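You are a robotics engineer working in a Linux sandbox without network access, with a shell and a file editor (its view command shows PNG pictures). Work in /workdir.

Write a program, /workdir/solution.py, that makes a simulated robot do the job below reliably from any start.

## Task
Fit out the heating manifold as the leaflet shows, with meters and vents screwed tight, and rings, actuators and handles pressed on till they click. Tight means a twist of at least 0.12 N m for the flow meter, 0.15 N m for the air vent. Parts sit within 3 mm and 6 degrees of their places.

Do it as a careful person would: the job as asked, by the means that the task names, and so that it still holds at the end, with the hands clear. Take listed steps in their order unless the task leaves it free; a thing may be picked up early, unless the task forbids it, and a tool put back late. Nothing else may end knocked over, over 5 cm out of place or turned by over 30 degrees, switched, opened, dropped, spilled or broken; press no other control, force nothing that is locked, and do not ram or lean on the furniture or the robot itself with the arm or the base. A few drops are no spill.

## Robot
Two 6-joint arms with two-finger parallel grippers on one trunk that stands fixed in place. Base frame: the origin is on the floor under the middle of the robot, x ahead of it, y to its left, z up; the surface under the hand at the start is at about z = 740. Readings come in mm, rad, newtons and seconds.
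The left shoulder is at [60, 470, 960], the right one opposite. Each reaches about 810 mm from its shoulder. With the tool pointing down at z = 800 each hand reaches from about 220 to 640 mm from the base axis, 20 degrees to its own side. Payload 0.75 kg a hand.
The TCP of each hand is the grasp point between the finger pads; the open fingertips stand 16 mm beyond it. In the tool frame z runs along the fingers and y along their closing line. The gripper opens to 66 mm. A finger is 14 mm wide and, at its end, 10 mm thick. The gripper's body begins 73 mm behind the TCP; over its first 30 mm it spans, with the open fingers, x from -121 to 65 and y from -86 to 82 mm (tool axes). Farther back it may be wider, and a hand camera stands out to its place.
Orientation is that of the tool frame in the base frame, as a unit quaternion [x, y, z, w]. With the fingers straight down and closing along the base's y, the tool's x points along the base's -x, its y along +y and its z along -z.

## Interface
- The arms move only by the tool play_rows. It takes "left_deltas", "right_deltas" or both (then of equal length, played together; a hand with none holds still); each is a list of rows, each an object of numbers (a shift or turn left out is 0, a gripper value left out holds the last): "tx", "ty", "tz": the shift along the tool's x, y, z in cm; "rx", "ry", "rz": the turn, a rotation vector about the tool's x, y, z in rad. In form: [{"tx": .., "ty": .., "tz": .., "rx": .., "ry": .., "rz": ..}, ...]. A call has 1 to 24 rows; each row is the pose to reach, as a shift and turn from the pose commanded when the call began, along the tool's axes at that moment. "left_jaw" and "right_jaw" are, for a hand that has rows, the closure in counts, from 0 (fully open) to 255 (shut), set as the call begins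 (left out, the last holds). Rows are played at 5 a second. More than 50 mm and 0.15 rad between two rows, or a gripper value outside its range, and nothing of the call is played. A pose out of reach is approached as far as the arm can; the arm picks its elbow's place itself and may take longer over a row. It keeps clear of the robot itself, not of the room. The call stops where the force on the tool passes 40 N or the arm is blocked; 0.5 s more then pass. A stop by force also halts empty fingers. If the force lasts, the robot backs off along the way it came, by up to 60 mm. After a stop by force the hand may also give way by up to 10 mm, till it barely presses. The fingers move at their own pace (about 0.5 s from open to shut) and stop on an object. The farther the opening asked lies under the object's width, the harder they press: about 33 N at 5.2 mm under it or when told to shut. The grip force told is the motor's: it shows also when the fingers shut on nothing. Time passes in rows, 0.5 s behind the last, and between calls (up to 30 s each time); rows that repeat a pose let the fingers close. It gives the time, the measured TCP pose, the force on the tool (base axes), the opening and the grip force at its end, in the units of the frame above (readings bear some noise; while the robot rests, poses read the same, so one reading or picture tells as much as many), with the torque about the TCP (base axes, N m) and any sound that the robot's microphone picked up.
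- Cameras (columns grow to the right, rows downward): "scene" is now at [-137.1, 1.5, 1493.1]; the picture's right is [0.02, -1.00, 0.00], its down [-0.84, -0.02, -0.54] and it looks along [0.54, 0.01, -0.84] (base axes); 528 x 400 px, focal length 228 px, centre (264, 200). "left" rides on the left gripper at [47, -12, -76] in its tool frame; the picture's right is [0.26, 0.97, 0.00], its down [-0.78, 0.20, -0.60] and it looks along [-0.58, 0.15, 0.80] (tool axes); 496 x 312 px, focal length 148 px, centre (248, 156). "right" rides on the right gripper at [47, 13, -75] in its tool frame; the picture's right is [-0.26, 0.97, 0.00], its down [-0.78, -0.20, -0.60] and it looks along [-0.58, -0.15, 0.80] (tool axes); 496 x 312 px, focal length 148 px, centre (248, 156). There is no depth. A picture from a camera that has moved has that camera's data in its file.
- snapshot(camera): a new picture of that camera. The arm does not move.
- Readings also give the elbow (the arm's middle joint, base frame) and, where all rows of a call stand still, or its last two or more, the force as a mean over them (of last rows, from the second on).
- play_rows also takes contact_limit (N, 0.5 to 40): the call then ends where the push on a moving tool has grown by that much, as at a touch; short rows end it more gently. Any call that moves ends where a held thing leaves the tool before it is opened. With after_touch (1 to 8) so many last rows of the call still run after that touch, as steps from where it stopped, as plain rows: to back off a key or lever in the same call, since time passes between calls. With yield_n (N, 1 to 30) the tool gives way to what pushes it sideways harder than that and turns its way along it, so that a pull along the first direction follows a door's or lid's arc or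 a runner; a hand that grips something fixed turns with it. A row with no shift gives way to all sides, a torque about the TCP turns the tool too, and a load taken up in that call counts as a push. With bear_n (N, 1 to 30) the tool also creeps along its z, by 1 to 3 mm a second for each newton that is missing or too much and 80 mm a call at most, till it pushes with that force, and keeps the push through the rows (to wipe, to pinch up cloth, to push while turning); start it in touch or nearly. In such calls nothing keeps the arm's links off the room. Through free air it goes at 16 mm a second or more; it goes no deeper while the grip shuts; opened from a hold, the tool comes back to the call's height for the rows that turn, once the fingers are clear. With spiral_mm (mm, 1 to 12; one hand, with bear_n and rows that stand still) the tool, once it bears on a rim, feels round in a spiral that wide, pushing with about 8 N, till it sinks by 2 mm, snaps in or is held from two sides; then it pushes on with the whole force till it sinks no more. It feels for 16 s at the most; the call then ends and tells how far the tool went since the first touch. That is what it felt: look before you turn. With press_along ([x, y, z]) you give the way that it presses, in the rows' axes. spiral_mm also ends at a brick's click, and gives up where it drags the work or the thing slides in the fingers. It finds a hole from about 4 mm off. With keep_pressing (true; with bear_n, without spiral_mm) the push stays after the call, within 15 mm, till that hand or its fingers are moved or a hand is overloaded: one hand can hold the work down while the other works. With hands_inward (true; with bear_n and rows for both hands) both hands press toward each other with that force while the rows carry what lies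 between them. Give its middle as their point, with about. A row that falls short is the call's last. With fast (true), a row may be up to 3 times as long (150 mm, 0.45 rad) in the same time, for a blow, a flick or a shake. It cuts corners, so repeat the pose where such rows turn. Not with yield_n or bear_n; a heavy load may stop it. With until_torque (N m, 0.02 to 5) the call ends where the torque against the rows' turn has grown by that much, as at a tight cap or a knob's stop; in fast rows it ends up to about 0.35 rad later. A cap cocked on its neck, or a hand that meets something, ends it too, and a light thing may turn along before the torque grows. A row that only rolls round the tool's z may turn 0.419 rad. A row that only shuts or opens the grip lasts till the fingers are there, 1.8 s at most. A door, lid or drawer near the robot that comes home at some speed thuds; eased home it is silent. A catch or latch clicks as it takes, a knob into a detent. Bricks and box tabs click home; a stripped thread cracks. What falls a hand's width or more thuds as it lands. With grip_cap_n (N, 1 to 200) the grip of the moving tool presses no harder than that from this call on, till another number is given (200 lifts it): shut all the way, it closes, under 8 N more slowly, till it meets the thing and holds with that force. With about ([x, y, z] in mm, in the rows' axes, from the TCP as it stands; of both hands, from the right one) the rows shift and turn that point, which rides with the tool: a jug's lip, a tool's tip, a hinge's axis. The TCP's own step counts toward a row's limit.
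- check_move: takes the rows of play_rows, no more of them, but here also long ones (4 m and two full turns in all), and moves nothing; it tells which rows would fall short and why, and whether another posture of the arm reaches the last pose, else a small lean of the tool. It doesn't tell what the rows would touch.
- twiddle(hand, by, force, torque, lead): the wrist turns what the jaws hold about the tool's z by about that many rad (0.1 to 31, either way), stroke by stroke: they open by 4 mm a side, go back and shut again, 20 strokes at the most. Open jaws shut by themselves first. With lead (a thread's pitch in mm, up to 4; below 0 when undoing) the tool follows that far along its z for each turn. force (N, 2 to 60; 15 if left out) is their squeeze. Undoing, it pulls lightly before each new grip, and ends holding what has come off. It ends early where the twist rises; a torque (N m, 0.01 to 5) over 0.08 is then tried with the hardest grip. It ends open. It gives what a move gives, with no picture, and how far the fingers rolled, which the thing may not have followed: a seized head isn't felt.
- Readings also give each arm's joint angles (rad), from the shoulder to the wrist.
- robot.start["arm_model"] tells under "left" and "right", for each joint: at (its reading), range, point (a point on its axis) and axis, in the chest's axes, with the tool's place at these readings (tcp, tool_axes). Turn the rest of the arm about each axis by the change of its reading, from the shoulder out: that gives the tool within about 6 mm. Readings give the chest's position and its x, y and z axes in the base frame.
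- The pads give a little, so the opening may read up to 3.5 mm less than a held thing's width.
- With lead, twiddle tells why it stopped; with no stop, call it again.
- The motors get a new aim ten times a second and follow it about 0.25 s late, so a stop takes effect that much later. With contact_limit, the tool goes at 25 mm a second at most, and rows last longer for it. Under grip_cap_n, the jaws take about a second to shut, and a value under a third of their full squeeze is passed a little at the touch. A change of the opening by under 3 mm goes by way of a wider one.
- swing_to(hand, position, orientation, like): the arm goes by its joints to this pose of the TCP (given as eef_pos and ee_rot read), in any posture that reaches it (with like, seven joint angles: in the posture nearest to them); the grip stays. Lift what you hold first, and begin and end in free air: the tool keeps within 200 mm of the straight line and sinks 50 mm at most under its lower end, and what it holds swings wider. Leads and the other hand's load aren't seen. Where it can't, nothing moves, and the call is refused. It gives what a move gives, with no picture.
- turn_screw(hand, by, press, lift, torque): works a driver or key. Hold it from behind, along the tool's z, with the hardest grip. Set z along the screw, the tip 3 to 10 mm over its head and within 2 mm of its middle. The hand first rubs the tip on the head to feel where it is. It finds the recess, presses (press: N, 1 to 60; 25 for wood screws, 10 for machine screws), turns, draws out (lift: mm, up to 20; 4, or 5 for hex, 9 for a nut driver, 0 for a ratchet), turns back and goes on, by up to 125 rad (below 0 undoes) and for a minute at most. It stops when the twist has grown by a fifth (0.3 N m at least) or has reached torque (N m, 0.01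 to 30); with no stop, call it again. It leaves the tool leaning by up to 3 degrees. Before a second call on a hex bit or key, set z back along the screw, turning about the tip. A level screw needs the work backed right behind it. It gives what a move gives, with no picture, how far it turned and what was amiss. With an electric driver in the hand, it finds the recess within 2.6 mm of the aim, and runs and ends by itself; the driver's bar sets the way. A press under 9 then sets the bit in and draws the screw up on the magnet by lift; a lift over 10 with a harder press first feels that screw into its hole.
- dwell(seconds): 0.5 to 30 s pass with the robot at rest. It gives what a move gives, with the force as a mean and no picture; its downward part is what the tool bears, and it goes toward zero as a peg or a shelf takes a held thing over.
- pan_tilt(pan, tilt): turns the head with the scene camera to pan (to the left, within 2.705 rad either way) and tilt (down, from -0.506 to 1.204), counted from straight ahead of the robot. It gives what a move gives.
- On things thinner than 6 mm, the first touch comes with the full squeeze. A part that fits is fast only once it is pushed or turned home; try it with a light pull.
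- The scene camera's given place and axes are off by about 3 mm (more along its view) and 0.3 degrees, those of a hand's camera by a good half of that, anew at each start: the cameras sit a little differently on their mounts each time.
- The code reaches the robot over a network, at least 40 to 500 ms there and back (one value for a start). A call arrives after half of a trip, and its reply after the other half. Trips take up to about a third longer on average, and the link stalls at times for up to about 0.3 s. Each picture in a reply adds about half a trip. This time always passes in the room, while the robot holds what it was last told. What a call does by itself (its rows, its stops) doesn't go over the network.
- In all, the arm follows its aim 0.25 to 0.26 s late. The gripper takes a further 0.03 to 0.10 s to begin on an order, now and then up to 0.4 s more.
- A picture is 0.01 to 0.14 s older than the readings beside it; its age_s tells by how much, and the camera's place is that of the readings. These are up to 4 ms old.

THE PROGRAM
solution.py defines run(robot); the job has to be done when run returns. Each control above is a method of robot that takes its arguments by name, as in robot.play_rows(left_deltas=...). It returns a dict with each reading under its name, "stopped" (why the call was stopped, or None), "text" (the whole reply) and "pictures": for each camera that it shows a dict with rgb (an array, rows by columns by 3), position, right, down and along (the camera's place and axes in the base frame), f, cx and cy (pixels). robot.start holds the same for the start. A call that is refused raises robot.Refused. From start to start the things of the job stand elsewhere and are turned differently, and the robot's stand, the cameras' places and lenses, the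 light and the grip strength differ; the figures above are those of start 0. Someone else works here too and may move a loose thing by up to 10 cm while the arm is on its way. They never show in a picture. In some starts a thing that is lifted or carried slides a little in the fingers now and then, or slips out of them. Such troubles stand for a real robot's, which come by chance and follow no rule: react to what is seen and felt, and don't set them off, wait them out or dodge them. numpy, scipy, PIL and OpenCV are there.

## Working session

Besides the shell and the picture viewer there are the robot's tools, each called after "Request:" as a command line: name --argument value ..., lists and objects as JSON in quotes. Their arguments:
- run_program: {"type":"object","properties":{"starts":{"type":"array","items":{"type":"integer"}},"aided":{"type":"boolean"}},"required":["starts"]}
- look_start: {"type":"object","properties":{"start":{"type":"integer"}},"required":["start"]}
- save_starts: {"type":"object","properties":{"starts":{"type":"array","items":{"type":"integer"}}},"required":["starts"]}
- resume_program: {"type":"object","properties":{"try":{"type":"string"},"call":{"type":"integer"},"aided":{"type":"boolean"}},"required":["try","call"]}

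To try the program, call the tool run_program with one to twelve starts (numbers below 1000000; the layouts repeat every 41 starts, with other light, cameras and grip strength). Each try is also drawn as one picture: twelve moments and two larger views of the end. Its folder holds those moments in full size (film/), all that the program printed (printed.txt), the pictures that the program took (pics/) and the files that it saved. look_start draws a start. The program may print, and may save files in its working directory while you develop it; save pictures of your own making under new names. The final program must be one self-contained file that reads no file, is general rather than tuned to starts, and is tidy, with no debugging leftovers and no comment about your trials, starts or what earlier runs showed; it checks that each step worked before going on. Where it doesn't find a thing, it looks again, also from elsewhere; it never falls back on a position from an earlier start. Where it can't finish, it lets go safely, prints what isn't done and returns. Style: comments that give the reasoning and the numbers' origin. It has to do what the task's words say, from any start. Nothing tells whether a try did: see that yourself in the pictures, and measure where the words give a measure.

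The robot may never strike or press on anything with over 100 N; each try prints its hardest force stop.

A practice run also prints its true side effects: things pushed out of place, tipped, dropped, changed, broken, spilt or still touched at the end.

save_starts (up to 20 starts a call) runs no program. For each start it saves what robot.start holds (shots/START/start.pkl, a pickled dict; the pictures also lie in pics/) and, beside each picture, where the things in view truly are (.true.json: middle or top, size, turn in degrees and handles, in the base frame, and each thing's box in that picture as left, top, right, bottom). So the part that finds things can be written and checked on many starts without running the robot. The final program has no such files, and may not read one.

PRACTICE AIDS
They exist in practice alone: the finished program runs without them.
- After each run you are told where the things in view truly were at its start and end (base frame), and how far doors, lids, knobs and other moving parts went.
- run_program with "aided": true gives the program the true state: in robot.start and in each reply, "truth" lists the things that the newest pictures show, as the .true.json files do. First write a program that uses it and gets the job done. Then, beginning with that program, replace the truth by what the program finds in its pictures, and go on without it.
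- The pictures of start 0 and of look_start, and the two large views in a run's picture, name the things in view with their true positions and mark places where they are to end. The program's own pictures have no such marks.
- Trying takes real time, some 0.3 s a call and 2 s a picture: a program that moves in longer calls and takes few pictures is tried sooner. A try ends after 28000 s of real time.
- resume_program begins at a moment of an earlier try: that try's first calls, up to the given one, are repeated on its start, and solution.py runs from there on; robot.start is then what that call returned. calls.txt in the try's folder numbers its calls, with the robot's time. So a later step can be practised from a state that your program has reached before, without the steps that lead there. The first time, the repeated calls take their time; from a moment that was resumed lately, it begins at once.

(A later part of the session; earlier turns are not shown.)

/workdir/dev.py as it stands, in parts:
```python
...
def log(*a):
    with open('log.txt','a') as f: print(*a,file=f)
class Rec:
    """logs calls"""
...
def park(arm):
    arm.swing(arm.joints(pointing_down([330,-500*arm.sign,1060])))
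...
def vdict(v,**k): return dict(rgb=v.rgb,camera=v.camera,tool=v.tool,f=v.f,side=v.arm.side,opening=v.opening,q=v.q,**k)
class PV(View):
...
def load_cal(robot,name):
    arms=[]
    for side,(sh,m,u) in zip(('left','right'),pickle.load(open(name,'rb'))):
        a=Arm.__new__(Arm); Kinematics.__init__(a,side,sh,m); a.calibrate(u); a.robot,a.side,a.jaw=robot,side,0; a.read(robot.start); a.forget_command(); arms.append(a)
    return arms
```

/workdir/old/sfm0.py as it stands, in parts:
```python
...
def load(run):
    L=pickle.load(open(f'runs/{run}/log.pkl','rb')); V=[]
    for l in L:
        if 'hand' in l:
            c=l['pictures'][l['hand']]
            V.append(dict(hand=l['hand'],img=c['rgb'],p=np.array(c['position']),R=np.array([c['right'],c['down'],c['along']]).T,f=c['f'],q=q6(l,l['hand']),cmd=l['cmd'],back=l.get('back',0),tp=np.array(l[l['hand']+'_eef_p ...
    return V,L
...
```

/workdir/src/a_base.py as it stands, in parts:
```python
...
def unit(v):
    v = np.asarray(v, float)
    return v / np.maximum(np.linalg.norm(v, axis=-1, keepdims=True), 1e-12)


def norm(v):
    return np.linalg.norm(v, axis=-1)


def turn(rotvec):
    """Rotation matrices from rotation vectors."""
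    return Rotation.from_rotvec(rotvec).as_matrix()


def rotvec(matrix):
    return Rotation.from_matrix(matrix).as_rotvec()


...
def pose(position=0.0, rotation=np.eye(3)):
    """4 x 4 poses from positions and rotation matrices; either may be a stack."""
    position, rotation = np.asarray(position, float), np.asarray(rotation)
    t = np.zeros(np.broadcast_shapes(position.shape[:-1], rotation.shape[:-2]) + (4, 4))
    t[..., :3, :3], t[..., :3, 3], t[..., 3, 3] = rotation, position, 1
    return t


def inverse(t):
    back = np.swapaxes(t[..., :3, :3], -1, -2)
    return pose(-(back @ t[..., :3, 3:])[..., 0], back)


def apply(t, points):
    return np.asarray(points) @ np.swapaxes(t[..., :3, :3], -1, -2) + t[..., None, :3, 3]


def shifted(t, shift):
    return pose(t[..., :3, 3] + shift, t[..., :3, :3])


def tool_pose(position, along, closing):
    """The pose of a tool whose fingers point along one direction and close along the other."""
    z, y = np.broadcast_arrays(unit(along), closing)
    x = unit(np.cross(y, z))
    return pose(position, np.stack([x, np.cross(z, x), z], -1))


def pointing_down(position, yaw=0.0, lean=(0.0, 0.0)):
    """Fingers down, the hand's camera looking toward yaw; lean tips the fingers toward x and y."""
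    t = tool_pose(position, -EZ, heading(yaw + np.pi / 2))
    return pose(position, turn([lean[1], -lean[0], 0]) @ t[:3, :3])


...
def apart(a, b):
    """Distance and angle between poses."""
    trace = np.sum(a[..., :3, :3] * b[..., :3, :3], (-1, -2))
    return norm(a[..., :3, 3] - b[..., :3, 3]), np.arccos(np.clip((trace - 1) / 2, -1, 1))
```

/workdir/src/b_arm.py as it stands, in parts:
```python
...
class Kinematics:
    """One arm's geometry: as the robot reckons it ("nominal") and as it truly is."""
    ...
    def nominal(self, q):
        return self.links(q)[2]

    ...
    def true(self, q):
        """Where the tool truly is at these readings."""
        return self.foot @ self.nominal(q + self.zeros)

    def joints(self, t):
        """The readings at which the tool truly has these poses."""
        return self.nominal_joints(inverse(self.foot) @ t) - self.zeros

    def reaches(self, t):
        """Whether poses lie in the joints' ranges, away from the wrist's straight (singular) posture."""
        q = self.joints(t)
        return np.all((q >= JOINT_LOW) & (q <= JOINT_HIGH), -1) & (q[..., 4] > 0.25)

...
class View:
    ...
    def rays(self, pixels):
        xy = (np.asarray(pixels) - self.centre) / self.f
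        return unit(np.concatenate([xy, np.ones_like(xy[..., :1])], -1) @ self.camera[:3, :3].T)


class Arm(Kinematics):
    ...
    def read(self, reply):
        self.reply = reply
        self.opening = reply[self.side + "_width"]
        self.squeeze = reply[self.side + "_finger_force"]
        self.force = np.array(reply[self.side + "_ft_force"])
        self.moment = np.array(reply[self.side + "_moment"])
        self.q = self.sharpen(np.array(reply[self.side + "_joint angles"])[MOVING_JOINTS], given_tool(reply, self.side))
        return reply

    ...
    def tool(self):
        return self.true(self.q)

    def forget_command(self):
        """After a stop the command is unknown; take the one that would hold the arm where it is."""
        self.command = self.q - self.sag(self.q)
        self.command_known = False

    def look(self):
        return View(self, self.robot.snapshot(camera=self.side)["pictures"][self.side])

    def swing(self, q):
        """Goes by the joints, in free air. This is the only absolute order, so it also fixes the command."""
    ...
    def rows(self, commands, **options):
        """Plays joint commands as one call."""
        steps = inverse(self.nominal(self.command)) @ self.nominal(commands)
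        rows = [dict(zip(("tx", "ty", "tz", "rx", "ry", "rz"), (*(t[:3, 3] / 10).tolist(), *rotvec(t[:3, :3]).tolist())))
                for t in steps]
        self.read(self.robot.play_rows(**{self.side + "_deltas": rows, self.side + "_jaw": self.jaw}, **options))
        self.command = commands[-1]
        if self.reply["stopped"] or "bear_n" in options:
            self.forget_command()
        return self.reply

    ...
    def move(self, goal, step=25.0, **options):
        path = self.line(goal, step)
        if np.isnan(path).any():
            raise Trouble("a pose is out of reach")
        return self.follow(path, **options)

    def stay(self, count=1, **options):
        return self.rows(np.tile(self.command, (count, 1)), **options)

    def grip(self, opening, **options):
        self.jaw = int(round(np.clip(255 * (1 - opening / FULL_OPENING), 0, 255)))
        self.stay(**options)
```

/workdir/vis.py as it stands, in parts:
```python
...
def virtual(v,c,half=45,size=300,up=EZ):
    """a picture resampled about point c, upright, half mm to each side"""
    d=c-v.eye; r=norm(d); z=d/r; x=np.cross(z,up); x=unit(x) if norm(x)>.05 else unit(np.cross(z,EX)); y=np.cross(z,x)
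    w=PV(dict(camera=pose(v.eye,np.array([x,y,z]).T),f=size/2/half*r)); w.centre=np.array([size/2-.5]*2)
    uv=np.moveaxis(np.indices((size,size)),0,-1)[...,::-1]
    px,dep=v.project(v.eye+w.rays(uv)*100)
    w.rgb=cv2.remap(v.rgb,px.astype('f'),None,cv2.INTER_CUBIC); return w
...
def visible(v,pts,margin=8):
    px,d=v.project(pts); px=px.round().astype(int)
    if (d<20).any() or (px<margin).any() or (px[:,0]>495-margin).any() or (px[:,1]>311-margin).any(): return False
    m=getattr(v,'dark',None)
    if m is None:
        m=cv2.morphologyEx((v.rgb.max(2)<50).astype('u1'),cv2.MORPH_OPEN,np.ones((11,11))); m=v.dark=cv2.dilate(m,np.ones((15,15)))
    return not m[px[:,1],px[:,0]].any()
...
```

View /workdir/v/a.png

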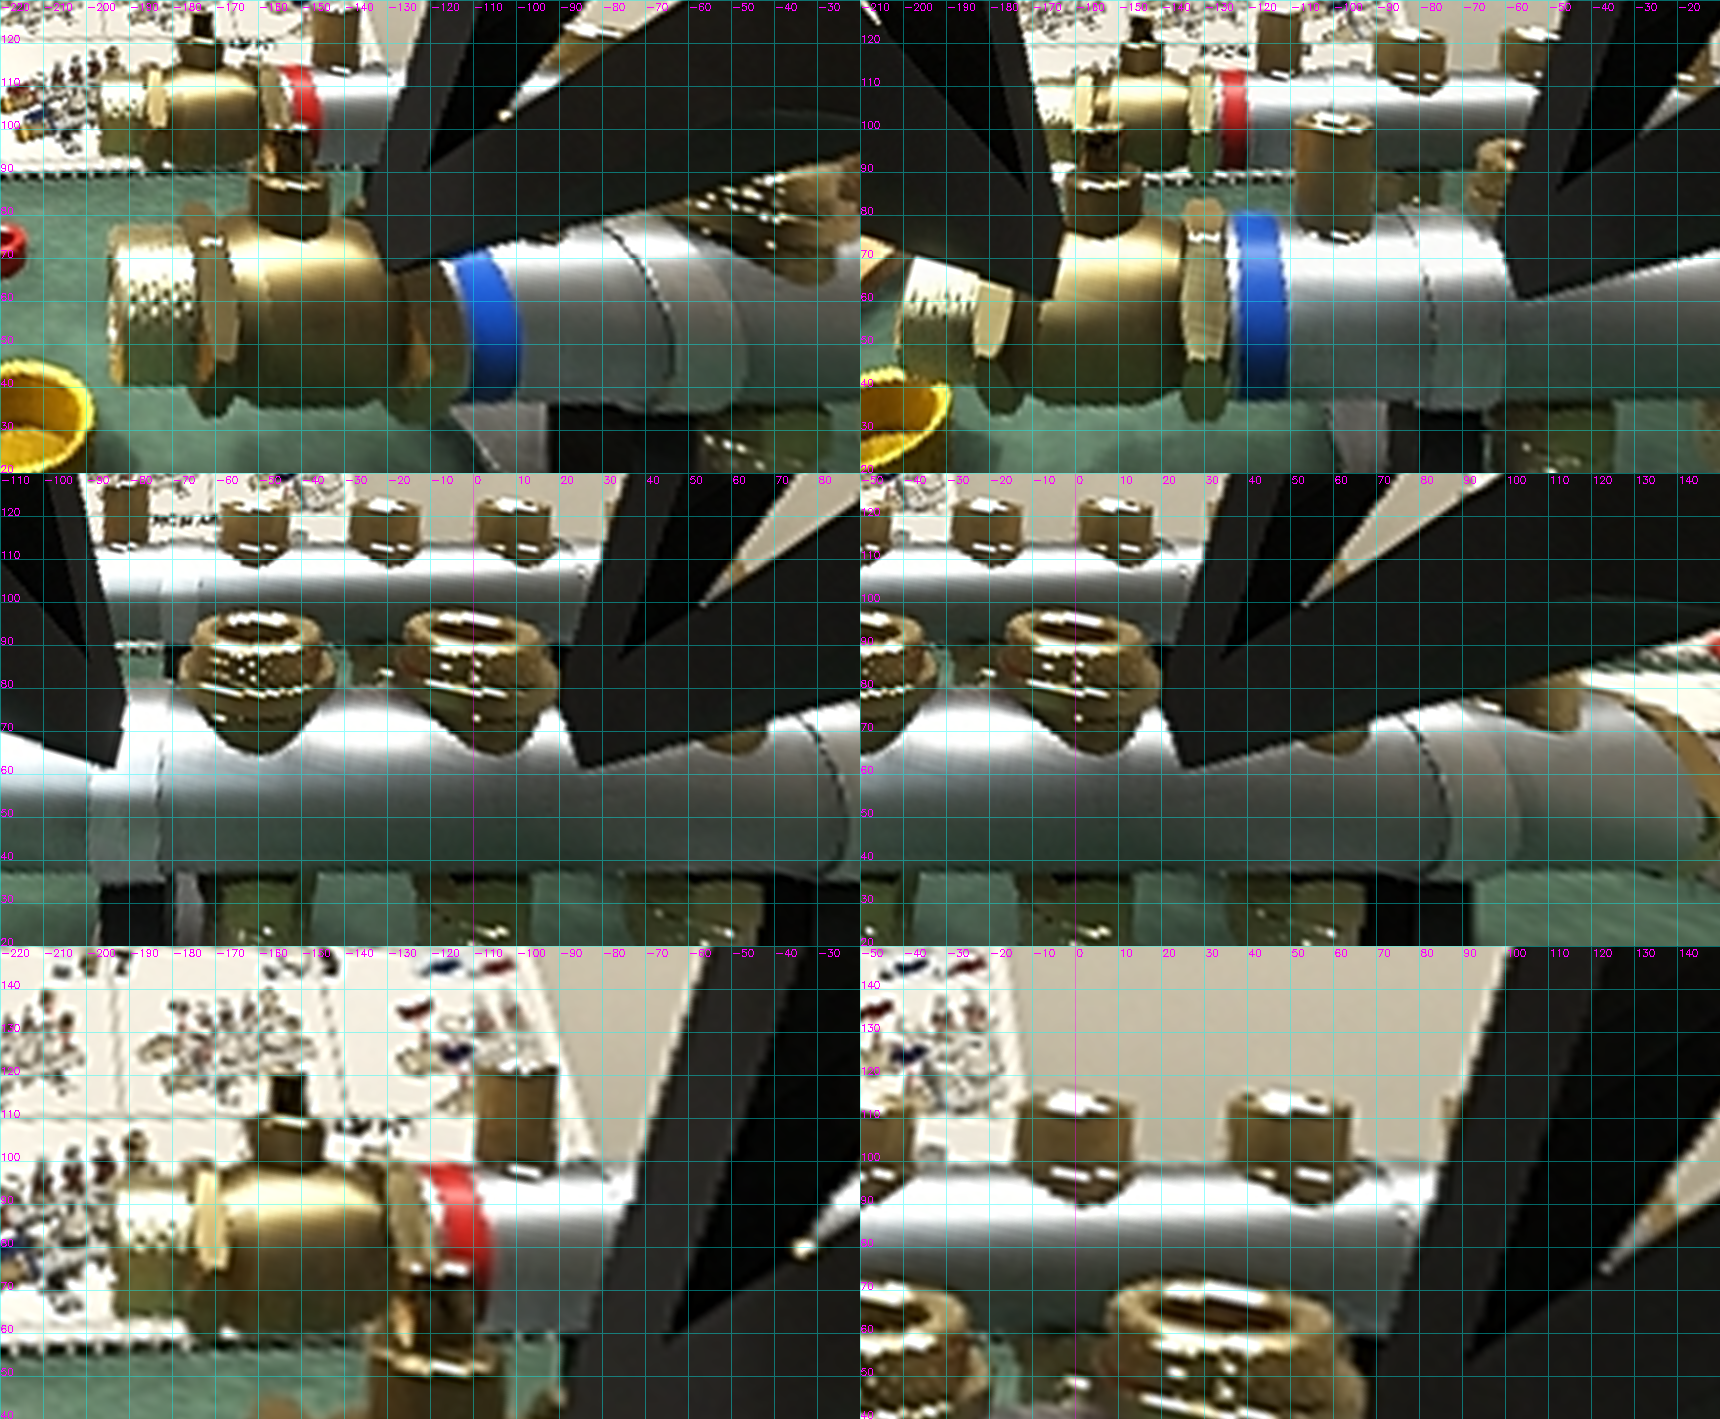

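```bash
cd /workdir; ls runs runs/007_start0; sed -n '1,4p;96,108p' runs/007_start0/calls.txt | cut -c1-150; head -3 runs/007_start0/log.txt; python - <<'E'
import pickle
V=pickle.load(open('runs/007_start0/views.pkl','rb'))
seen={}
for v in V:
    for t in v.get('truth') or []: seen[t['name'],tuple(t['centre'])]=t
for k,t in sorted(seen.items()): print(t)
E
```

```text
runs:
004_start0
005_start0
005_start1
005_start2
006_start0
006_start10
006_start11
007_start0

runs/007_start0:
cal.pkl
calls.txt
film
film.png
log.txt
pics
printed.txt
solution.py
views.pkl
1 2.8 s pan_tilt
2 3.0 s snapshot
3 5.2 s swing_to
4 8.4 s swing_to
96 114.9 s dwell
97 115.1 s snapshot
98 116.8 s swing_to
99 118.0 s dwell
100 118.3 s snapshot
101 121.0 s swing_to
102 129.6 s snapshot
103 130.7 s play_rows
104 132.5 s swing_to
105 133.9 s play_rows
106 135.1 s dwell
107 135.3 s snapshot
108 136.8 s play_rows
calib (3640, 0.376852563884454) 8.347278118133545 [array([-1.01, -0.28, -0.34,  0.94,  1.11,  0.36, -0.34,  0.96,  0.12,  0.45, -0.15, -0.01, -0.04,  0.58,  0.36, -0.34, -0.04]), array([ 0.55,  0.02, -0.09, -0.1 , -0.67, -0.76,  0.1 ,  0.05, -0.12, -0.45,  0.18, -0.32, -0.51, -0.09,  0.2 , -1.07, -0.03])]
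t 84.8617103099823 101
man 3.502980954779947 [-1.99 -0.66  0.36]
{'name': 'air vent', 'centre': [329.0, 197.0, 787.0], 'size': [31.0, 31.0, 67.0], 'yaw': -59.0, 'tilt': 0, 'foot_top_z': [754.0, 821.0]}
{'name': 'air vent', 'centre': [344.0, -161.0, 773.0], 'size': [31.0, 31.0, 67.0], 'yaw': 117.0, 'tilt': 0, 'foot_top_z': [740.0, 807.0]}
{'name': 'blue wing handle', 'centre': [386.0, -20.0, 764.0], 'size': [52.0, 13.0, 21.0], 'yaw': -48.0, 'tilt': 0, 'foot_top_z': [754.0, 775.0]}
{'name': 'brown site box right back ear', 'centre': [485.0, 562.0, 741.0], 'handles': [[481.0, 543.0, 741.0]], 'moves': 'turns', 'axis': [-1.0, 0.0, 0.0], 'pivot': [487.0, 587.0, 741.0], 'now': 0.0, 'shut_open': [90.0, 0.0]}
{'name': 'brown site box right front ear', 'centre': [322.0, 562.0, 741.0], 'handles': [[326.0, 543.0, 741.0]], 'moves': 'turns', 'axis': [-1.0, 0.0, 0.0], 'pivot': [320.0, 587.0, 741.0], 'now': -0.0, 'shut_open': [90.0, 0.0]}
{'name': 'brown site box right inner wall', 'centre': [404.0, 499.0, 741.0], 'handles': [[404.0, 480.0, 741.0]], 'moves': 'turns', 'axis': [-1.0, 0.0, 0.0], 'pivot': [404.0, 526.0, 741.0], 'now': 0.0, 'shut_open': [90.0, 0.0]}
{'name': 'brown site box right lid wing', 'centre': [571.0, 573.0, 741.0], 'handles': [[583.0, 555.0, 741.0]], 'moves': 'turns', 'axis': [-1.0, 0.0, 0.0], 'pivot': [568.0, 593.0, 741.0], 'now': 0.0, 'shut_open': [90.0, 0.0]}
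{'name': 'brown site box right outer wall', 'centre': [404.0, 557.0, 741.0], 'moves': 'turns', 'axis': [-1.0, 0.0, 0.0], 'pivot': [404.0, 584.0, 741.0], 'now': 0.0, 'shut_open': [90.0, 0.0]}
{'name': 'brown site box right wall top', 'centre': [404.0, 528.0, 741.0], 'moves': 'turns', 'axis': [-1.0, 0.0, 0.0], 'pivot': [404.0, 530.0, 741.0], 'now': 0.0, 'shut_open': [90.0, 0.0]}
{'name': 'clip pack', 'centre': [412.0, 390.0, 749.0], 'size': [70.0, 45.0, 18.0], 'yaw': -86.0, 'tilt': 0, 'foot_top_z': [740.0, 758.0]}
{'name': 'dial thermometer', 'centre': [309.0, -33.0, 757.0], 'size': [38.0, 38.0, 34.0], 'yaw': 104.0, 'tilt': 0, 'foot_top_z': [740.0, 774.0]}
{'name': 'dial thermometer', 'centre': [499.0, 139.0, 771.0], 'size': [38.0, 38.0, 34.0], 'yaw': 95.0, 'tilt': 0, 'foot_top_z': [754.0, 788.0]}
{'name': 'flow meter', 'centre': [359.0, 55.0, 790.0], 'size': [27.0, 23.0, 72.0], 'yaw': 101.0, 'tilt': 0, 'foot_top_z': [754.0, 826.0]}
{'name': 'flow meter', 'centre': [438.0, 90.0, 790.0], 'size': [27.0, 23.0, 72.0], 'yaw': 116.0, 'tilt': 0, 'foot_top_z': [754.0, 826.0]}
{'name': 'flow meter', 'centre': [537.0, -48.0, 790.0], 'size': [27.0, 23.0, 72.0], 'yaw': -70.0, 'tilt': 0, 'foot_top_z': [754.0, 826.0]}
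{'name': 'heating manifold', 'centre': [452.0, -360.0, 801.0], 'size': [324.0, 190.0, 122.0], 'yaw': -90.0, 'tilt': 0, 'foot_top_z': [740.0, 862.0]}
{'name': 'inlet cap', 'centre': [296.0, 119.0, 750.0], 'size': [38.0, 38.0, 20.0], 'yaw': 94.0, 'tilt': 0, 'foot_top_z': [740.0, 760.0]}
{'name': 'inlet cap', 'centre': [423.0, -175.0, 750.0], 'size': [38.0, 38.0, 20.0], 'yaw': 18.0, 'tilt': 180, 'foot_top_z': [740.0, 760.0]}
{'name': 'lock ring', 'centre': [336.0, 255.0, 746.0], 'size': [29.0, 29.0, 13.0], 'yaw': -111.0, 'tilt': 0, 'foot_top_z': [740.0, 753.0]}
{'name': 'lock ring', 'centre': [403.0, 259.0, 746.0], 'size': [29.0, 29.0, 13.0], 'yaw': -105.0, 'tilt': 0, 'foot_top_z': [740.0, 753.0]}
{'name': 'lock ring', 'centre': [541.0, -151.0, 746.0], 'size': [29.0, 29.0, 13.0], 'yaw': 156.0, 'tilt': 0, 'foot_top_z': [740.0, 753.0]}
{'name': 'manifold kit board', 'centre': [452.0, 45.0, 758.0], 'size': [340.0, 265.0, 37.0], 'yaw': -90.0, 'tilt': 0, 'foot_top_z': [740.0, 777.0]}
{'name': 'manifold leaflet', 'centre': [751.0, -205.0, 873.0], 'size': [420.0, 193.0, 265.0], 'yaw': -85.0, 'tilt': 0, 'foot_top_z': [740.0, 1005.0]}
{'name': 'olive pack', 'centre': [522.0, 390.0, 749.0], 'size': [60.0, 42.0, 18.0], 'yaw': -86.0, 'tilt': 0, 'foot_top_z': [740.0, 758.0]}
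{'name': 'red wing handle', 'centre': [320.0, 44.0, 764.0], 'size': [52.0, 13.0, 21.0], 'yaw': 86.0, 'tilt': 0, 'foot_top_z': [754.0, 775.0]}
{'name': 'valve actuator', 'centre': [501.0, 274.0, 766.0], 'size': [39.0, 39.0, 52.0], 'yaw': 127.0, 'tilt': 0, 'foot_top_z': [740.0, 793.0]}
{'name': 'valve actuator', 'centre': [559.0, 140.0, 780.0], 'size': [39.0, 39.0, 52.0], 'yaw': 136.0, 'tilt': 0, 'foot_top_z': [754.0, 807.0]}
{'name': 'valve actuator', 'centre': [643.0, 130.0, 766.0], 'size': [39.0, 39.0, 52.0], 'yaw': -13.0, 'tilt': 0, 'foot_top_z': [740.0, 793.0]}
{'name': 'valve insert', 'centre': [364.0, 105.0, 769.0], 'size': [23.0, 23.0, 31.0], 'yaw': 51.0, 'tilt': 0, 'foot_top_z': [754.0, 785.0]}
{'name': 'valve insert', 'centre': [571.0, 57.0, 769.0], 'size': [23.0, 23.0, 31.0], 'yaw': -51.0, 'tilt': 0, 'foot_top_z': [754.0, 785.0]}
{'name': 'valve insert', 'centre': [621.0, 183.0, 755.0], 'size': [23.0, 23.0, 31.0], 'yaw': -154.0, 'tilt': 0, 'foot_top_z': [740.0, 771.0]}
```

```bash
cd /workdir; cat > gauge.py <<'E'
from vis import *
def tri(eyes,rays):
    P=np.eye(3)-rays[:,:,None]*rays[:,None,:]; w=np.ones(len(eyes))
    for _ in range(8):
        A=(P*w[:,None,None]).sum(0); p=np.linalg.solve(A,((P@eyes[...,None])*w[:,None,None]).sum(0))[:,0]
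        e=norm((P@(p-eyes)[...,None])[...,0]); w=1/(1+(e/1.)**2)
    return p,e
def colour_centre(V,c,kind):
    E,R=[],[]
    for v in V:
        if norm(v.eye-c)>330 or not visible(v,c+np.array([[25,25,0],[-25,25,0],[25,-25,0],[-25,-25,0]])): continue
        w=virtual(v,c,32,96); r,g,b=np.moveaxis(w.rgb.astype('f')+1,2,0)
        m=((r>2.2*g)&(r>2.2*b)&(r>50)) if kind=='red' else ((r>2.6*b)&(g>2.2*b)&(g>.62*r)&(r>60))
        cs,_=cv2.findContours(m.astype('u1'),cv2.RETR_EXTERNAL,cv2.CHAIN_APPROX_NONE)
        if not cs: continue
        h=cv2.convexHull(max(cs,key=cv2.contourArea)); M=cv2.moments(h)
        if M['m00']<600: continue
        E.append(v.eye); R.append(w.rays(np.array([M['m10'],M['m01']])/M['m00']))
    if len(E)<3: return None
    p,e=tri(np.array(E),np.array(R)); return p,len(E),np.median(e)
def rigid(a,b):
    a0,b0=a.mean(0),b.mean(0); A,B=a-a0,b-b0; th=np.arctan2((A[:,0]*B[:,1]-A[:,1]*B[:,0]).sum(),(A[:,:2]*B[:,:2]).sum())
    R=turn([0,0,th]); t=b0-R@a0; t[2]=0; return pose(t,R)
def gauge(V,truth,verbose=False):
    a,b=[],[]
    for t in truth:
        k={'lock ring':'red','inlet cap':'yellow'}.get(t['name'])
        if k:
            c=np.array(t['centre']); r=colour_centre(V,c,k)
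            if r:
                if verbose: print(t['name'],c,r[0]-c,r[1:])
                if r[2]<1.2: a.append(c); b.append(r[0])
    a,b=np.array(a),np.array(b); G=rigid(a,b)
    if verbose: print(apply(G,a)-b)
    return G
if __name__=='__main__':
    D=pickle.load(open('runs/007_start0/views.pkl','rb')); V=[PV(d) for d in D]; seen={}
    for v in D:
        for t in v.get('truth') or []: seen[t['name'],tuple(t['centre'])]=t
    G=gauge(V,list(seen.values()),True); print(G, rotvec(G[:3,:3])/DEG, apply(G,[[452,-360,801]])); pickle.dump((G,list(seen.values())),open('G0.pkl','wb'))
E
python gauge.py
```

```text
inlet cap [296. 119. 750.] [-3.25  2.38  0.31] (14, np.float64(1.1733224657118453))
inlet cap [ 423. -175.  750.] [0.35 3.03 2.08] (26, np.float64(1.905841343901279))
lock ring [403. 259. 746.] [-2.92  2.78 -0.14] (7, np.float64(0.2835797028706628))
lock ring [336. 255. 746.] [-3.35  1.91  1.56] (5, np.float64(0.3832502912073406))
lock ring [ 541. -151.  746.] [1.14 3.92 0.27] (14, np.float64(0.8599561499388088))
[[ 1.17 -0.59 -0.31]
 [-0.52  0.05  0.14]
 [-0.05  0.27 -1.56]
 [-0.61  0.27 -0.27]]
[[ 1.   -0.01  0.   -0.91]
 [ 0.01  1.    0.   -1.07]
 [ 0.    0.    1.    0.  ]
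 [ 0.    0.    0.    1.  ]] [0.   0.   0.56] [[ 454.56 -356.67  801.  ]]
```

```bash
cd /workdir; cat > ex.py <<'E'
from dev import *
G,TR=pickle.load(open('/workdir/G0.pkl','rb')); F=pickle.load(open('/workdir/F0.pkl','rb'))
def near(truth,name,xy):
    c=[t for t in truth if t['name']==name]
    return min(c,key=lambda t:norm(np.array(t['centre'][:len(xy)])-xy)) if c else None
def cen(t): return apply(G,[t['centre']])[0]
def site(u,v,h): return apply(F,[[u,v,h]])[0]
def travel(a,T,z=960):
    if a.tool[2,3]<z-5:
        up=shifted(a.tool,EZ*(z-a.tool[2,3]))
        if a.reaches(up): a.move(up)
    a.swing(a.joints(shifted(T,EZ*max(0,z-T[2,3])))); 
def err(a,T): return np.r_[a.tool[:3,3]-T[:3,3],rotvec(a.tool[:3,:3]@T[:3,:3].T)/DEG]
def settle(a,T,n=4,tol=.6,gain=1.0,verbose=False):
    q=a.joints(T)
    for i in range(n):
        e=err(a,T)
        if verbose: log('  settle',i,e,'dq',(q-a.q)*1000,'cmd-q',(a.command-a.q+a.sag(q))*1000)
        if norm(e[:3])<tol and norm(e[3:])<.5: break
        a.rows((a.command+gain*(q-a.q))[None])
    return err(a,T)
def brief(r,side='right'):
    t=r['text']; return '%s | F %s M %s w %.1f g %.1f'%(r['stopped'],r[side+'_ft_force'],r[side+'_moment'],r[side+'_width'],r[side+'_finger_force'])
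def extra(r): return ' '.join(l for l in r['text'].split('\n') if not l.startswith(('left_','right_','clock','chest','head','truth')))
def pick(a,p,yaw,opening=60,lean=(0,0),cap=None):
    T=pointing_down(p,yaw,lean); a.jaw=int(255*(1-opening/66)); travel(a,T); a.move(shifted(T,EZ*50)); a.move(T,step=15); e=settle(a,T,2,1.0)
    a.grip(0,**({'grip_cap_n':cap} if cap else {})); log('pick',p,e,brief(a.reply,a.side),extra(a.reply)); T=a.tool; a.move(shifted(T,EZ*70)); return T
def put(a,T,opening=60):
    travel(a,T); a.move(shifted(T,EZ*20)); a.move(shifted(T,EZ*.5),step=10); a.grip(opening); a.move(shifted(a.tool,EZ*70))
def swing_any(a,T):
    a.read(a.robot.swing_to(hand=a.side,position=T[:3,3].tolist(),orientation=Rotation.from_matrix(T[:3,:3]).as_quat().tolist())); a.forget_command()
E
cat > solution.py <<'E'
import sys; sys.path.insert(0,'/workdir')
from ex import *
def run(robot):
    robot=Rec(robot); L,R=load_cal(robot,'/workdir/runs/007_start0/cal.pkl'); out=[]
    def show(a,b,name,below):
        # a holds upright at the middle; b looks from the side
        s=a.sign; c=np.array([330,0,900.]); 
        for pitch in (.0,):
            z=unit([.35,-s*.93,-.05]); x=EZ; Tb=tool_pose(c,z,np.cross(z,x)); Tb=shifted(Tb,-Tb[:3,:3]@[50,-12*s,12])
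            az=np.arctan2(z[1],z[0])
            Ta=pointing_down(c+EZ*below,az+np.pi*s if abs(az+np.pi*s)<np.pi else az-np.pi*s)
            travel(a,Ta,1000); a.move(Ta)
            swing_any(b,shifted(Tb,-z*90)); 
            for d in (-50,-20,0):
                try:
                    t=b.nominal(b.q); Tn=shifted(Tb,z*d); st=inverse(t)@Tn
                    b.read(robot.play_rows(**{b.side+'_deltas':[dict(tz=(45 if d==-50 else 30 if d==-20 else 20)/10)]}))
                except Exception as e: log(e)
                r=robot.dwell(seconds=.5); a.read(r); b.read(r); v=b.look(); out.append(vdict(v,tag=name,other=a.tool,truth=robot.truth,holder=a.side))
            b.read(robot.play_rows(**{b.side+'_deltas':[dict(tz=-4),dict(tz=-8),dict(tz=-12)]}))
            out.append(vdict(a.look(),tag='own '+name,truth=robot.truth)); b.forget_command(); park(b)
    for name,xy,top,yaw,below in (('flow meter',(359,55),-6,0,32),('lock ring',(541,-151),4,0,10),('inlet cap',(423,-175),2,0,12),('dial thermometer',(309,-33),4,0,20),('air vent',(344,-161),-8,0,30),('blue wing handle',(386,-20),4,-48*DEG,12)):
        t=near(TR,name,xy); p=cen(t); p[2]=t['foot_top_z'][1]+top
        T=pick(R,p,yaw); show(R,L,name,below); put(R,T); park(R)
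        pickle.dump(out,open('views.pkl','wb'))
    for name,xy,top,yaw,below in (('valve insert',(364,105),2,0,18),('valve actuator',(501,274),0,0,26)):
        t=near(TR,name,xy); p=cen(t); p[2]=t['foot_top_z'][1]+top
        T=pick(L,p,yaw); show(L,R,name,below); put(L,T); park(L)
        pickle.dump(out,open('views.pkl','wb'))
E
```

```text
(no output)
```

Request:
resume_program --try "007_start0" --call 101 --aided true

```text
start 0: the program crashed; ended at 118 s after 0 calls; force stops 0; side effects: none; picture: runs/008_start0/film.png
truly, at the start (base frame, mm): valve insert middle [364.0, 105.0, 769.0], turned 51.0 degrees; valve insert middle [621.0, 183.0, 755.0], turned -154.0 degrees; valve insert middle [571.0, 57.0, 769.0], turned -51.0 degrees; dial thermometer middle [499.0, 139.0, 771.0], turned 95.0 degrees; inlet cap middle [296.0, 119.0, 750.0], turned 94.0 degrees; dial thermometer middle [309.0, -33.0, 757.0], turned 104.0 degrees; inlet cap middle [423.0, -175.0, 750.0], turned 18.0 degrees; flow meter middle [359.0, 55.0, 790.0], turned 101.0 degrees; lock ring middle [403.0, 259.0, 746.0], turned -105.0 degrees; valve actuator middle [559.0, 140.0, 780.0], turned 136.0 degrees; flow meter middle [438.0, 90.0, 790.0], turned 116.0 degrees; lock ring middle [336.0, 255.0, 746.0], turned -111.0 degrees; valve actuator middle [501.0, 274.0, 766.0], turned 127.0 degrees; flow meter middle [537.0, -48.0, 790.0], turned -70.0 degrees; lock ring middle [541.0, -151.0, 746.0], turned 156.0 degrees; valve actuator middle [643.0, 130.0, 766.0], turned -13.0 degrees
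truly, at the end (base frame, mm): valve insert middle [364.0, 105.0, 769.0], turned 51.0 degrees; valve insert middle [621.0, 183.0, 755.0], turned -154.0 degrees; dial thermometer middle [499.0, 139.0, 771.0], turned 95.0 degrees; inlet cap middle [423.0, -175.0, 750.0], turned 18.0 degrees; lock ring middle [403.0, 259.0, 746.0], turned -105.0 degrees; flow meter middle [438.0, 90.0, 790.0], turned 116.0 degrees; lock ring middle [336.0, 255.0, 746.0], turned -111.0 degrees; valve actuator middle [501.0, 274.0, 766.0], turned 127.0 degrees; flow meter middle [537.0, -48.0, 790.0], turned -70.0 degrees; lock ring middle [541.0, -151.0, 746.0], turned 156.0 degrees; air vent middle [329.0, 197.0, 787.0], turned -59.0 degrees; air vent middle [344.0, -161.0, 773.0], turned 117.0 degrees; blue wing handle middle [386.0, -20.0, 764.0], turned -48.0 degrees; heating manifold middle [452.0, -360.0, 801.0], turned -90.0 degrees; brown site box right front ear middle [322.0, 562.0, 741.0], turned to -0.0 degrees (shut 90.0, open 0.0); brown site box right inner wall middle [404.0, 499.0, 741.0], turned to 0.0 degrees (shut 90.0, open 0.0)
truly, parts that move: brown site box right front ear turns from 90 (shut) to 0 (open) degrees: -0 at the start, -0 to -0 on the way, -0 at the end; brown site box right inner wall turns from 90 (shut) to 0 (open) degrees: 0 at the start, 0 to 0 on the way, 0 at the end
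  r = _umath_linalg.det(a, signature=signature)
Traceback (most recent call last):
  File "solution.py", line 24, in run
    T=pick(R,p,yaw); show(R,L,name,below); put(R,T); park(R)
  File "/workdir/ex.py", line 26, in pick
    T=pointing_down(p,yaw,lean); a.jaw=int(255*(1-opening/66)); travel(a,T); a.move(shifted(T,EZ*50)); a.move(T,step=15); e=settle(a,T,2,1.0)
                                                                ~~~~~~^^^^^
  File "/workdir/ex.py", line 12, in travel
    a.swing(a.joints(shifted(T,EZ*max(0,z-T[2,3]))));
    ~~~~~~~^^^^^^^^^^^^^^^^^^^^^^^^^^^^^^^^^^^^^^^^^
  File "/workdir/src/b_arm.py", line 191, in swing
    orientation=Rotation.from_matrix(t[:3, :3]).as_quat().tolist(),
                ~~~~~~~~~~~~~~~~~~~~^^^^^^^^^^^
  File "scipy/spatial/transform/_rotation.pyx", line 1159, in scipy.spatial.transform._rotation.Rotation.from_matrix
numpy.linalg.LinAlgError: SVD did not converge
```

```bash
cd /workdir; python - <<'E'
import json,glob,collections
K=('valve insert','dial thermometer','inlet cap','flow meter','lock ring','valve actuator','air vent','blue wing handle','red wing handle')
cnt=collections.defaultdict(list); tot=collections.Counter()
for s in range(41):
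    seen={}
    for f in glob.glob(f'shots/{s}/pics/*.true.json'):
        for t in json.load(open(f))['things']:
            if t['name'] in K: seen[t['name'],tuple(t['centre'])]=t
    for t in seen.values():
        tot[t['name']]+=1
        if t['tilt']>2: cnt[t['name']].append((t['tilt'],s,int(t['centre'][2])))
for k in K: print(k,tot[k],len(cnt[k]),' '.join('%d(s%d,z%d)'%x for x in sorted(cnt[k])))
E
```

```text
valve insert 122 13 6(s27,z770) 6(s32,z770) 6(s35,z770) 81(s1,z751) 81(s12,z751) 81(s23,z751) 81(s29,z751) 81(s31,z751) 81(s33,z751) 81(s33,z751) 81(s34,z751) 81(s40,z752) 147(s3,z754)
dial thermometer 82 9 25(s40,z757) 55(s24,z753) 56(s10,z752) 56(s17,z766) 56(s23,z766) 56(s26,z766) 56(s32,z766) 90(s29,z759) 180(s15,z757)
inlet cap 82 13 25(s4,z757) 25(s13,z757) 25(s32,z757) 25(s34,z757) 26(s15,z758) 27(s17,z758) 27(s33,z758) 28(s30,z758) 30(s11,z758) 34(s21,z759) 180(s0,z750) 180(s5,z750) 180(s11,z750)
flow meter 123 13 6(s1,z791) 68(s4,z775) 95(s7,z764) 95(s10,z764) 95(s11,z750) 95(s18,z764) 95(s24,z750) 95(s31,z764) 95(s34,z764) 95(s34,z764) 95(s37,z764) 96(s11,z764) 100(s39,z749)
lock ring 123 14 36(s9,z754) 39(s25,z754) 40(s12,z754) 40(s18,z754) 40(s37,z754) 41(s10,z754) 41(s28,z754) 41(s30,z754) 41(s33,z754) 45(s8,z755) 45(s15,z754) 45(s27,z755) 48(s31,z755) 49(s23,z755)
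valve actuator 123 9 90(s8,z760) 90(s9,z760) 90(s10,z760) 90(s11,z760) 90(s14,z760) 90(s16,z760) 90(s16,z760) 90(s19,z760) 91(s8,z760)
air vent 1 1 90(s8,z785)
blue wing handle 0 0 
red wing handle 0 0 
```

```bash
cd /workdir; python - <<'E'
s=open('ex.py').read()
s=s.replace("""    a.swing(a.joints(shifted(T,EZ*max(0,z-T[2,3])))); ""","""    while not a.reaches(shifted(T,EZ*max(0,z-T[2,3]))) and z>T[2,3]: z-=10
    a.swing(a.joints(shifted(T,EZ*max(0,z-T[2,3]))))""").replace("""        up=shifted(a.tool,EZ*(z-a.tool[2,3]))
        if a.reaches(up): a.move(up)""","""        for zz in np.arange(z,a.tool[2,3],-10):
            up=shifted(a.tool,EZ*(zz-a.tool[2,3]))
            if a.reaches(up): a.move(up); break""")
open('ex.py','w').write(s)
s=open('solution.py').read()
s=s.replace("('flow meter',(359,55),-6,0,32),","").replace("(('valve insert',(364,105),2,0,18)","(('flow meter',(359,55),-6,0,32),('valve insert',(364,105),2,0,18)").replace("c=np.array([330,0,900.])","c=np.array([330,-40*s,900.])").replace("    for name,xy,top,yaw,below in (('lock","    for name,xy,top,yaw,below in (('lock").replace("(541,-151),4,0,10","(541,-151),5,0,10")
open('solution.py','w').write(s)
E
```

```text
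(no output)
```

Request:
resume_program --try "007_start0" --call 101 --aided true

```text
start 0: the program crashed; ended at 128 s after 7 calls; force stops 0; side effects: hm board is still touched; hm ring2 is still touched; picture: runs/009_start0/film.png
truly, at the start (base frame, mm): valve insert middle [364.0, 105.0, 769.0], turned 51.0 degrees; valve insert middle [621.0, 183.0, 755.0], turned -154.0 degrees; valve insert middle [571.0, 57.0, 769.0], turned -51.0 degrees; dial thermometer middle [499.0, 139.0, 771.0], turned 95.0 degrees; inlet cap middle [296.0, 119.0, 750.0], turned 94.0 degrees; dial thermometer middle [309.0, -33.0, 757.0], turned 104.0 degrees; inlet cap middle [423.0, -175.0, 750.0], turned 18.0 degrees; flow meter middle [359.0, 55.0, 790.0], turned 101.0 degrees; lock ring middle [403.0, 259.0, 746.0], turned -105.0 degrees; valve actuator middle [559.0, 140.0, 780.0], turned 136.0 degrees; flow meter middle [438.0, 90.0, 790.0], turned 116.0 degrees; lock ring middle [336.0, 255.0, 746.0], turned -111.0 degrees; valve actuator middle [501.0, 274.0, 766.0], turned 127.0 degrees; flow meter middle [537.0, -48.0, 790.0], turned -70.0 degrees; lock ring middle [541.0, -151.0, 746.0], turned 156.0 degrees; valve actuator middle [643.0, 130.0, 766.0], turned -13.0 degrees
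truly, at the end (base frame, mm): valve insert middle [364.0, 105.0, 769.0], turned 51.0 degrees; dial thermometer middle [499.0, 140.0, 771.0], turned 95.0 degrees; inlet cap middle [296.0, 119.0, 750.0], turned 94.0 degrees; flow meter middle [359.0, 55.0, 790.0], turned 101.0 degrees; lock ring middle [403.0, 259.0, 746.0], turned -105.0 degrees; flow meter middle [438.0, 90.0, 790.0], turned 116.0 degrees; lock ring middle [336.0, 255.0, 746.0], turned -111.0 degrees; flow meter middle [537.0, -48.0, 790.0], turned -70.0 degrees; lock ring middle [540.0, -146.0, 750.0], turned 165.0 degrees; air vent middle [329.0, 197.0, 787.0], turned -59.0 degrees; red wing handle middle [320.0, 44.0, 764.0], turned 86.0 degrees; blue wing handle middle [386.0, -20.0, 764.0], turned -48.0 degrees; manifold kit board middle [452.0, 45.0, 758.0], turned -90.0 degrees; manifold leaflet middle [751.0, -205.0, 873.0], turned -85.0 degrees; heating manifold middle [452.0, -360.0, 801.0], turned -90.0 degrees; brown site box right front ear middle [322.0, 562.0, 741.0], turned to -0.0 degrees (shut 90.0, open 0.0)
truly, parts that move: brown site box right front ear turns from 90 (shut) to 0 (open) degrees: -0 at the start, -0 to -0 on the way, -0 at the end
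Traceback (most recent call last):
  File "solution.py", line 24, in run
    T=pick(R,p,yaw); show(R,L,name,below); put(R,T); park(R)
  File "/workdir/ex.py", line 29, in pick
    a.grip(0,**({'grip_cap_n':cap} if cap else {})); log('pick',p,e,brief(a.reply,a.side),extra(a.reply)); T=a.tool; a.move(shifted(T,EZ*70)); return T
                                                                                                                     ~~~~~~^^^^^^^^^^^^^^^^^^
  File "/workdir/src/b_arm.py", line 230, in move
    return self.follow(path, **options)
           ~~~~~~~~~~~^^^^^^^^^^^^^^^^^
  File "/workdir/src/b_arm.py", line 216, in follow
    if self.rows(commands[first:first + 20], **options)["stopped"]:
       ~~~~~~~~~^^^^^^^^^^^^^^^^^^^^^^^^^^^^^^^^^^^^^^^
  File "/workdir/src/b_arm.py", line 203, in rows
    self.read(self.robot.play_rows(**{self.side + "_deltas": rows, self.side + "_jaw": self.jaw}, **options))
              ~~~~~~~~~~~~~~~~~~~~^^^^^^^^^^^^^^^^^^^^^^^^^^^^^^^^^^^^^^^^^^^^^^^^^^^^^^^^^^^^^^^^^^^^^^^^^^
  File "/workdir/dev.py", line 13, in g
    r=f(**kw); s.n+=1
Refused: row 1 steps farther than a row can; nothing moved
```

```bash
cd /workdir; cat runs/009_start0/log.txt | cut -c1-1500; python - <<'E'
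s=open('src/b_arm.py').read()
s=s.replace('''        steps = inverse(self.nominal(self.command)) @ self.nominal(commands)
''','''        distance, rotation = apart(self.nominal(self.command), self.nominal(commands[0]))
        count = int(max(distance / 40, rotation / 0.12)) + 1     # the lead for friction lengthens the first row
        commands = np.vstack([np.linspace(self.command, commands[0], count + 1)[1:], commands[1:]])
        steps = inverse(self.nominal(self.command)) @ self.nominal(commands)
''')
open('src/b_arm.py','w').write(s)
s=open('solution.py').read()
s=s.replace("(541,-151),5,0,10","(541,-151),3,1.57,10").replace("(309,-33),4,0,20","(309,-33),3,0,20")
open('solution.py','w').write(s)
E
```

```text
pick [ 541.53 -146.81  758.  ] [ 5.42  1.2  11.89  0.79 -1.02 -0.19] None | F [2.0, 3.8, 19.0] M [0.19, 0.05, 0.05] w 3.7 g 32.4 right joints allow a turn about the tool's z of: [2.443, -3.665]
```

Request:
resume_program --try "007_start0" --call 101 --aided true

```text
start 0: the program crashed; ended at 134 s after 10 calls; force stops 0; side effects: hm ring2 is still touched; hm ring2 does not stay where it was left; picture: runs/010_start0/film.png
truly, at the start (base frame, mm): valve insert middle [364.0, 105.0, 769.0], turned 51.0 degrees; valve insert middle [621.0, 183.0, 755.0], turned -154.0 degrees; valve insert middle [571.0, 57.0, 769.0], turned -51.0 degrees; dial thermometer middle [499.0, 139.0, 771.0], turned 95.0 degrees; inlet cap middle [296.0, 119.0, 750.0], turned 94.0 degrees; dial thermometer middle [309.0, -33.0, 757.0], turned 104.0 degrees; inlet cap middle [423.0, -175.0, 750.0], turned 18.0 degrees; flow meter middle [359.0, 55.0, 790.0], turned 101.0 degrees; lock ring middle [403.0, 259.0, 746.0], turned -105.0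 degrees; valve actuator middle [559.0, 140.0, 780.0], turned 136.0 degrees; flow meter middle [438.0, 90.0, 790.0], turned 116.0 degrees; lock ring middle [336.0, 255.0, 746.0], turned -111.0 degrees; valve actuator middle [501.0, 274.0, 766.0], turned 127.0 degrees; flow meter middle [537.0, -48.0, 790.0], turned -70.0 degrees; lock ring middle [541.0, -151.0, 746.0], turned 156.0 degrees; valve actuator middle [643.0, 130.0, 766.0], turned -13.0 degrees
truly, at the end (base frame, mm): valve insert middle [364.0, 105.0, 769.0], turned 51.0 degrees; valve insert middle [571.0, 57.0, 769.0], turned -51.0 degrees; dial thermometer middle [499.0, 139.0, 771.0], turned 95.0 degrees; inlet cap middle [296.0, 119.0, 750.0], turned 94.0 degrees; dial thermometer middle [309.0, -33.0, 757.0], turned 104.0 degrees; flow meter middle [359.0, 55.0, 790.0], turned 101.0 degrees; lock ring middle [403.0, 259.0, 746.0], turned -105.0 degrees; valve actuator middle [559.0, 140.0, 780.0], turned 136.0 degrees; flow meter middle [438.0, 90.0, 790.0], turned 116.0 degrees; lock ring middle [336.0, 255.0, 746.0], turned -111.0 degrees; valve actuator middle [501.0, 274.0, 766.0], turned 127.0 degrees; flow meter middle [537.0, -48.0, 790.0], turned -70.0 degrees; lock ring middle [329.0, -42.0, 902.0], turned 177.0 degrees; valve actuator middle [643.0, 130.0, 766.0], turned -13.0 degrees; air vent middle [329.0, 197.0, 787.0], turned -59.0 degrees; red wing handle middle [320.0, 44.0, 764.0], turned 86.0 degrees
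Traceback (most recent call last):
  File "solution.py", line 24, in run
    T=pick(R,p,yaw); show(R,L,name,below); put(R,T); park(R)
                     ~~~~^^^^^^^^^^^^^^^^
  File "solution.py", line 13, in show
    swing_any(b,shifted(Tb,-z*90));
    ~~~~~~~~~^^^^^^^^^^^^^^^^^^^^^
  File "/workdir/ex.py", line 33, in swing_any
    a.read(a.robot.swing_to(hand=a.side,position=T[:3,3].tolist(),orientation=Rotation.from_matrix(T[:3,:3]).as_quat().tolist())); a.forget_command()
           ~~~~~~~~~~~~~~~~^^^^^^^^^^^^^^^^^^^^^^^^^^^^^^^^^^^^^^^^^^^^^^^^^^^^^^^^^^^^^^^^^^^^^^^^^^^^^^^^^^^^^^^^^^^^^^^^^^^^^
  File "/workdir/dev.py", line 13, in g
    r=f(**kw); s.n+=1
Refused: it found no way there; nothing moved
```

```bash
cd /workdir; cat >> ex.py <<'E'
def flipq(q):
    q=q.copy(); q[3]-=np.pi*np.sign(q[3]); q[4]*=-1; q[5]-=np.pi*np.sign(q[5]); return q
def natural(a,T):
    q=a.joints(T)+a.zeros
    return (flipq(q) if abs(q[3])>np.pi/2 else q)-a.zeros
E
cat > solution.py <<'E'
import sys; sys.path.insert(0,'/workdir')
from ex import *
import traceback
def run(robot):
    robot=Rec(robot); L,R=load_cal(robot,'/workdir/runs/007_start0/cal.pkl'); out=[]
    def show(a,b,name,below):
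        s=a.sign; c=np.array([330,-80*s,930.])
        z=unit([.44,-s*.9,-.0]); Tb=tool_pose(c,z,EZ*s); Tb=shifted(Tb,-Tb[:3,:3]@[45,-12*s,0])
        az=np.arctan2(z[1],z[0])
        Ta=pointing_down(c+EZ*below,az+np.pi*s)
        travel(a,Ta,1000); a.move(Ta); out.append(vdict(a.look(),tag='own '+name,truth=robot.truth))
        try:
            b.jaw=255; b.stay(); b.swing(natural(b,shifted(Tb,-z*120)))
            for d in (-80,-40,-15,10):
                b.rows(natural(b,shifted(Tb,z*d))[None]-b.sag(b.q))
                if d>-50:
                    r=robot.dwell(seconds=.5); a.read(r); b.read(r); v=b.look(); out.append(vdict(v,tag=name,other=a.tool,truth=robot.truth,holder=a.side))
            b.rows(np.array([natural(b,shifted(Tb,z*d)) for d in (-20,-50,-80,-110)]))
        except Exception: log(traceback.format_exc())
        park(b)
    for a,b,name,xy,top,yaw,below in ((R,L,'lock ring',(541,-151),4,1.57,10),(R,L,'inlet cap',(423,-175),2,1.57,12),(R,L,'dial thermometer',(309,-33),6,1.57,20),(R,L,'air vent',(344,-161),-8,1.57,30),(R,L,'blue wing handle',(386,-20),4,42*DEG+1.57,12),
       (L,R,'flow meter',(359,55),-6,0,32),(L,R,'valve insert',(364,105),2,-1.57,18),(L,R,'valve actuator',(501,274),0,0,26)):
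      try:
        t=near(TR,name,xy); p=cen(t); p[2]=t['foot_top_z'][1]+top
        T=pick(a,p,yaw if 'therm' not in name else 0,50); show(a,b,name,below); put(a,T,50); park(a)
      except Exception: log(traceback.format_exc())
      pickle.dump(out,open('views.pkl','wb'))
E
python - <<'E'
from ex import *
for side,(sh,m,u) in zip(('left','right'),pickle.load(open('runs/007_start0/cal.pkl','rb'))):
    b=Kinematics(side,sh,m); s=-b.sign; c=np.array([330,-80*s,930.]); z=unit([.44,-s*.9,-.0]); Tb=tool_pose(c,z,EZ*s); Tb=shifted(Tb,-Tb[:3,:3]@[45,-12*s,0])
    for d in (-120,-40,10): print(side,natural(b,shifted(Tb,z*d)))
E
```

```text
left [ 1.27  0.39  2.32  0.16 -1.14 -1.64]
left [ 1.23  0.53  2.    0.14 -0.97 -1.65]
left [ 1.22  0.63  1.78  0.14 -0.85 -1.66]
right [ 1.27  0.39  2.32  0.16 -1.14 -1.64]
right [ 1.23  0.53  2.    0.14 -0.97 -1.65]
right [ 1.22  0.63  1.78  0.14 -0.85 -1.66]
```

Request:
resume_program --try "007_start0" --call 101 --aided true

```text
start 0: the program ran to its end; ended at 450 s after 228 calls; force stops 0; side effects: none; picture: runs/011_start0/film.png
truly, at the start (base frame, mm): valve insert middle [364.0, 105.0, 769.0], turned 51.0 degrees; valve insert middle [621.0, 183.0, 755.0], turned -154.0 degrees; valve insert middle [571.0, 57.0, 769.0], turned -51.0 degrees; dial thermometer middle [499.0, 139.0, 771.0], turned 95.0 degrees; inlet cap middle [296.0, 119.0, 750.0], turned 94.0 degrees; dial thermometer middle [309.0, -33.0, 757.0], turned 104.0 degrees; inlet cap middle [423.0, -175.0, 750.0], turned 18.0 degrees; flow meter middle [359.0, 55.0, 790.0], turned 101.0 degrees; lock ring middle [403.0, 259.0, 746.0], turned -105.0 degrees; valve actuator middle [559.0, 140.0, 780.0], turned 136.0 degrees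; flow meter middle [438.0, 90.0, 790.0], turned 116.0 degrees; lock ring middle [336.0, 255.0, 746.0], turned -111.0 degrees; valve actuator middle [501.0, 274.0, 766.0], turned 127.0 degrees; flow meter middle [537.0, -48.0, 790.0], turned -70.0 degrees; lock ring middle [541.0, -151.0, 746.0], turned 156.0 degrees; valve actuator middle [643.0, 130.0, 766.0], turned -13.0 degrees
truly, at the end (base frame, mm): valve insert middle [362.0, 109.0, 769.0], turned 45.0 degrees; valve insert middle [571.0, 57.0, 769.0], turned -51.0 degrees; dial thermometer middle [499.0, 139.0, 771.0], turned 95.0 degrees; inlet cap middle [296.0, 119.0, 750.0], turned 94.0 degrees; flow meter middle [359.0, 60.0, 790.0], turned 101.0 degrees; valve actuator middle [559.0, 140.0, 780.0], turned 136.0 degrees; flow meter middle [438.0, 90.0, 790.0], turned 116.0 degrees; valve actuator middle [500.0, 275.0, 766.0], turned 129.0 degrees; flow meter middle [537.0, -48.0, 790.0], turned -70.0 degrees; lock ring middle [543.0, -151.0, 746.0], turned 156.0 degrees; valve actuator middle [643.0, 130.0, 766.0], turned -13.0 degrees; air vent middle [343.0, -162.0, 773.0], turned 116.0 degrees; blue wing handle middle [385.0, -19.0, 764.0], turned -49.0 degrees; heating manifold middle [452.0, -360.0, 801.0], turned -91.0 degrees
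truly, parts that move: brown site box right front ear turns from 90 (shut) to 0 (open) degrees: -0 at the start, -0 to -0 on the way, -0 at the end; brown site box front wall turns from 90 (shut) to 0 (open) degrees: 0 at the start, 0 to 0 on the way, 0 at the end
```

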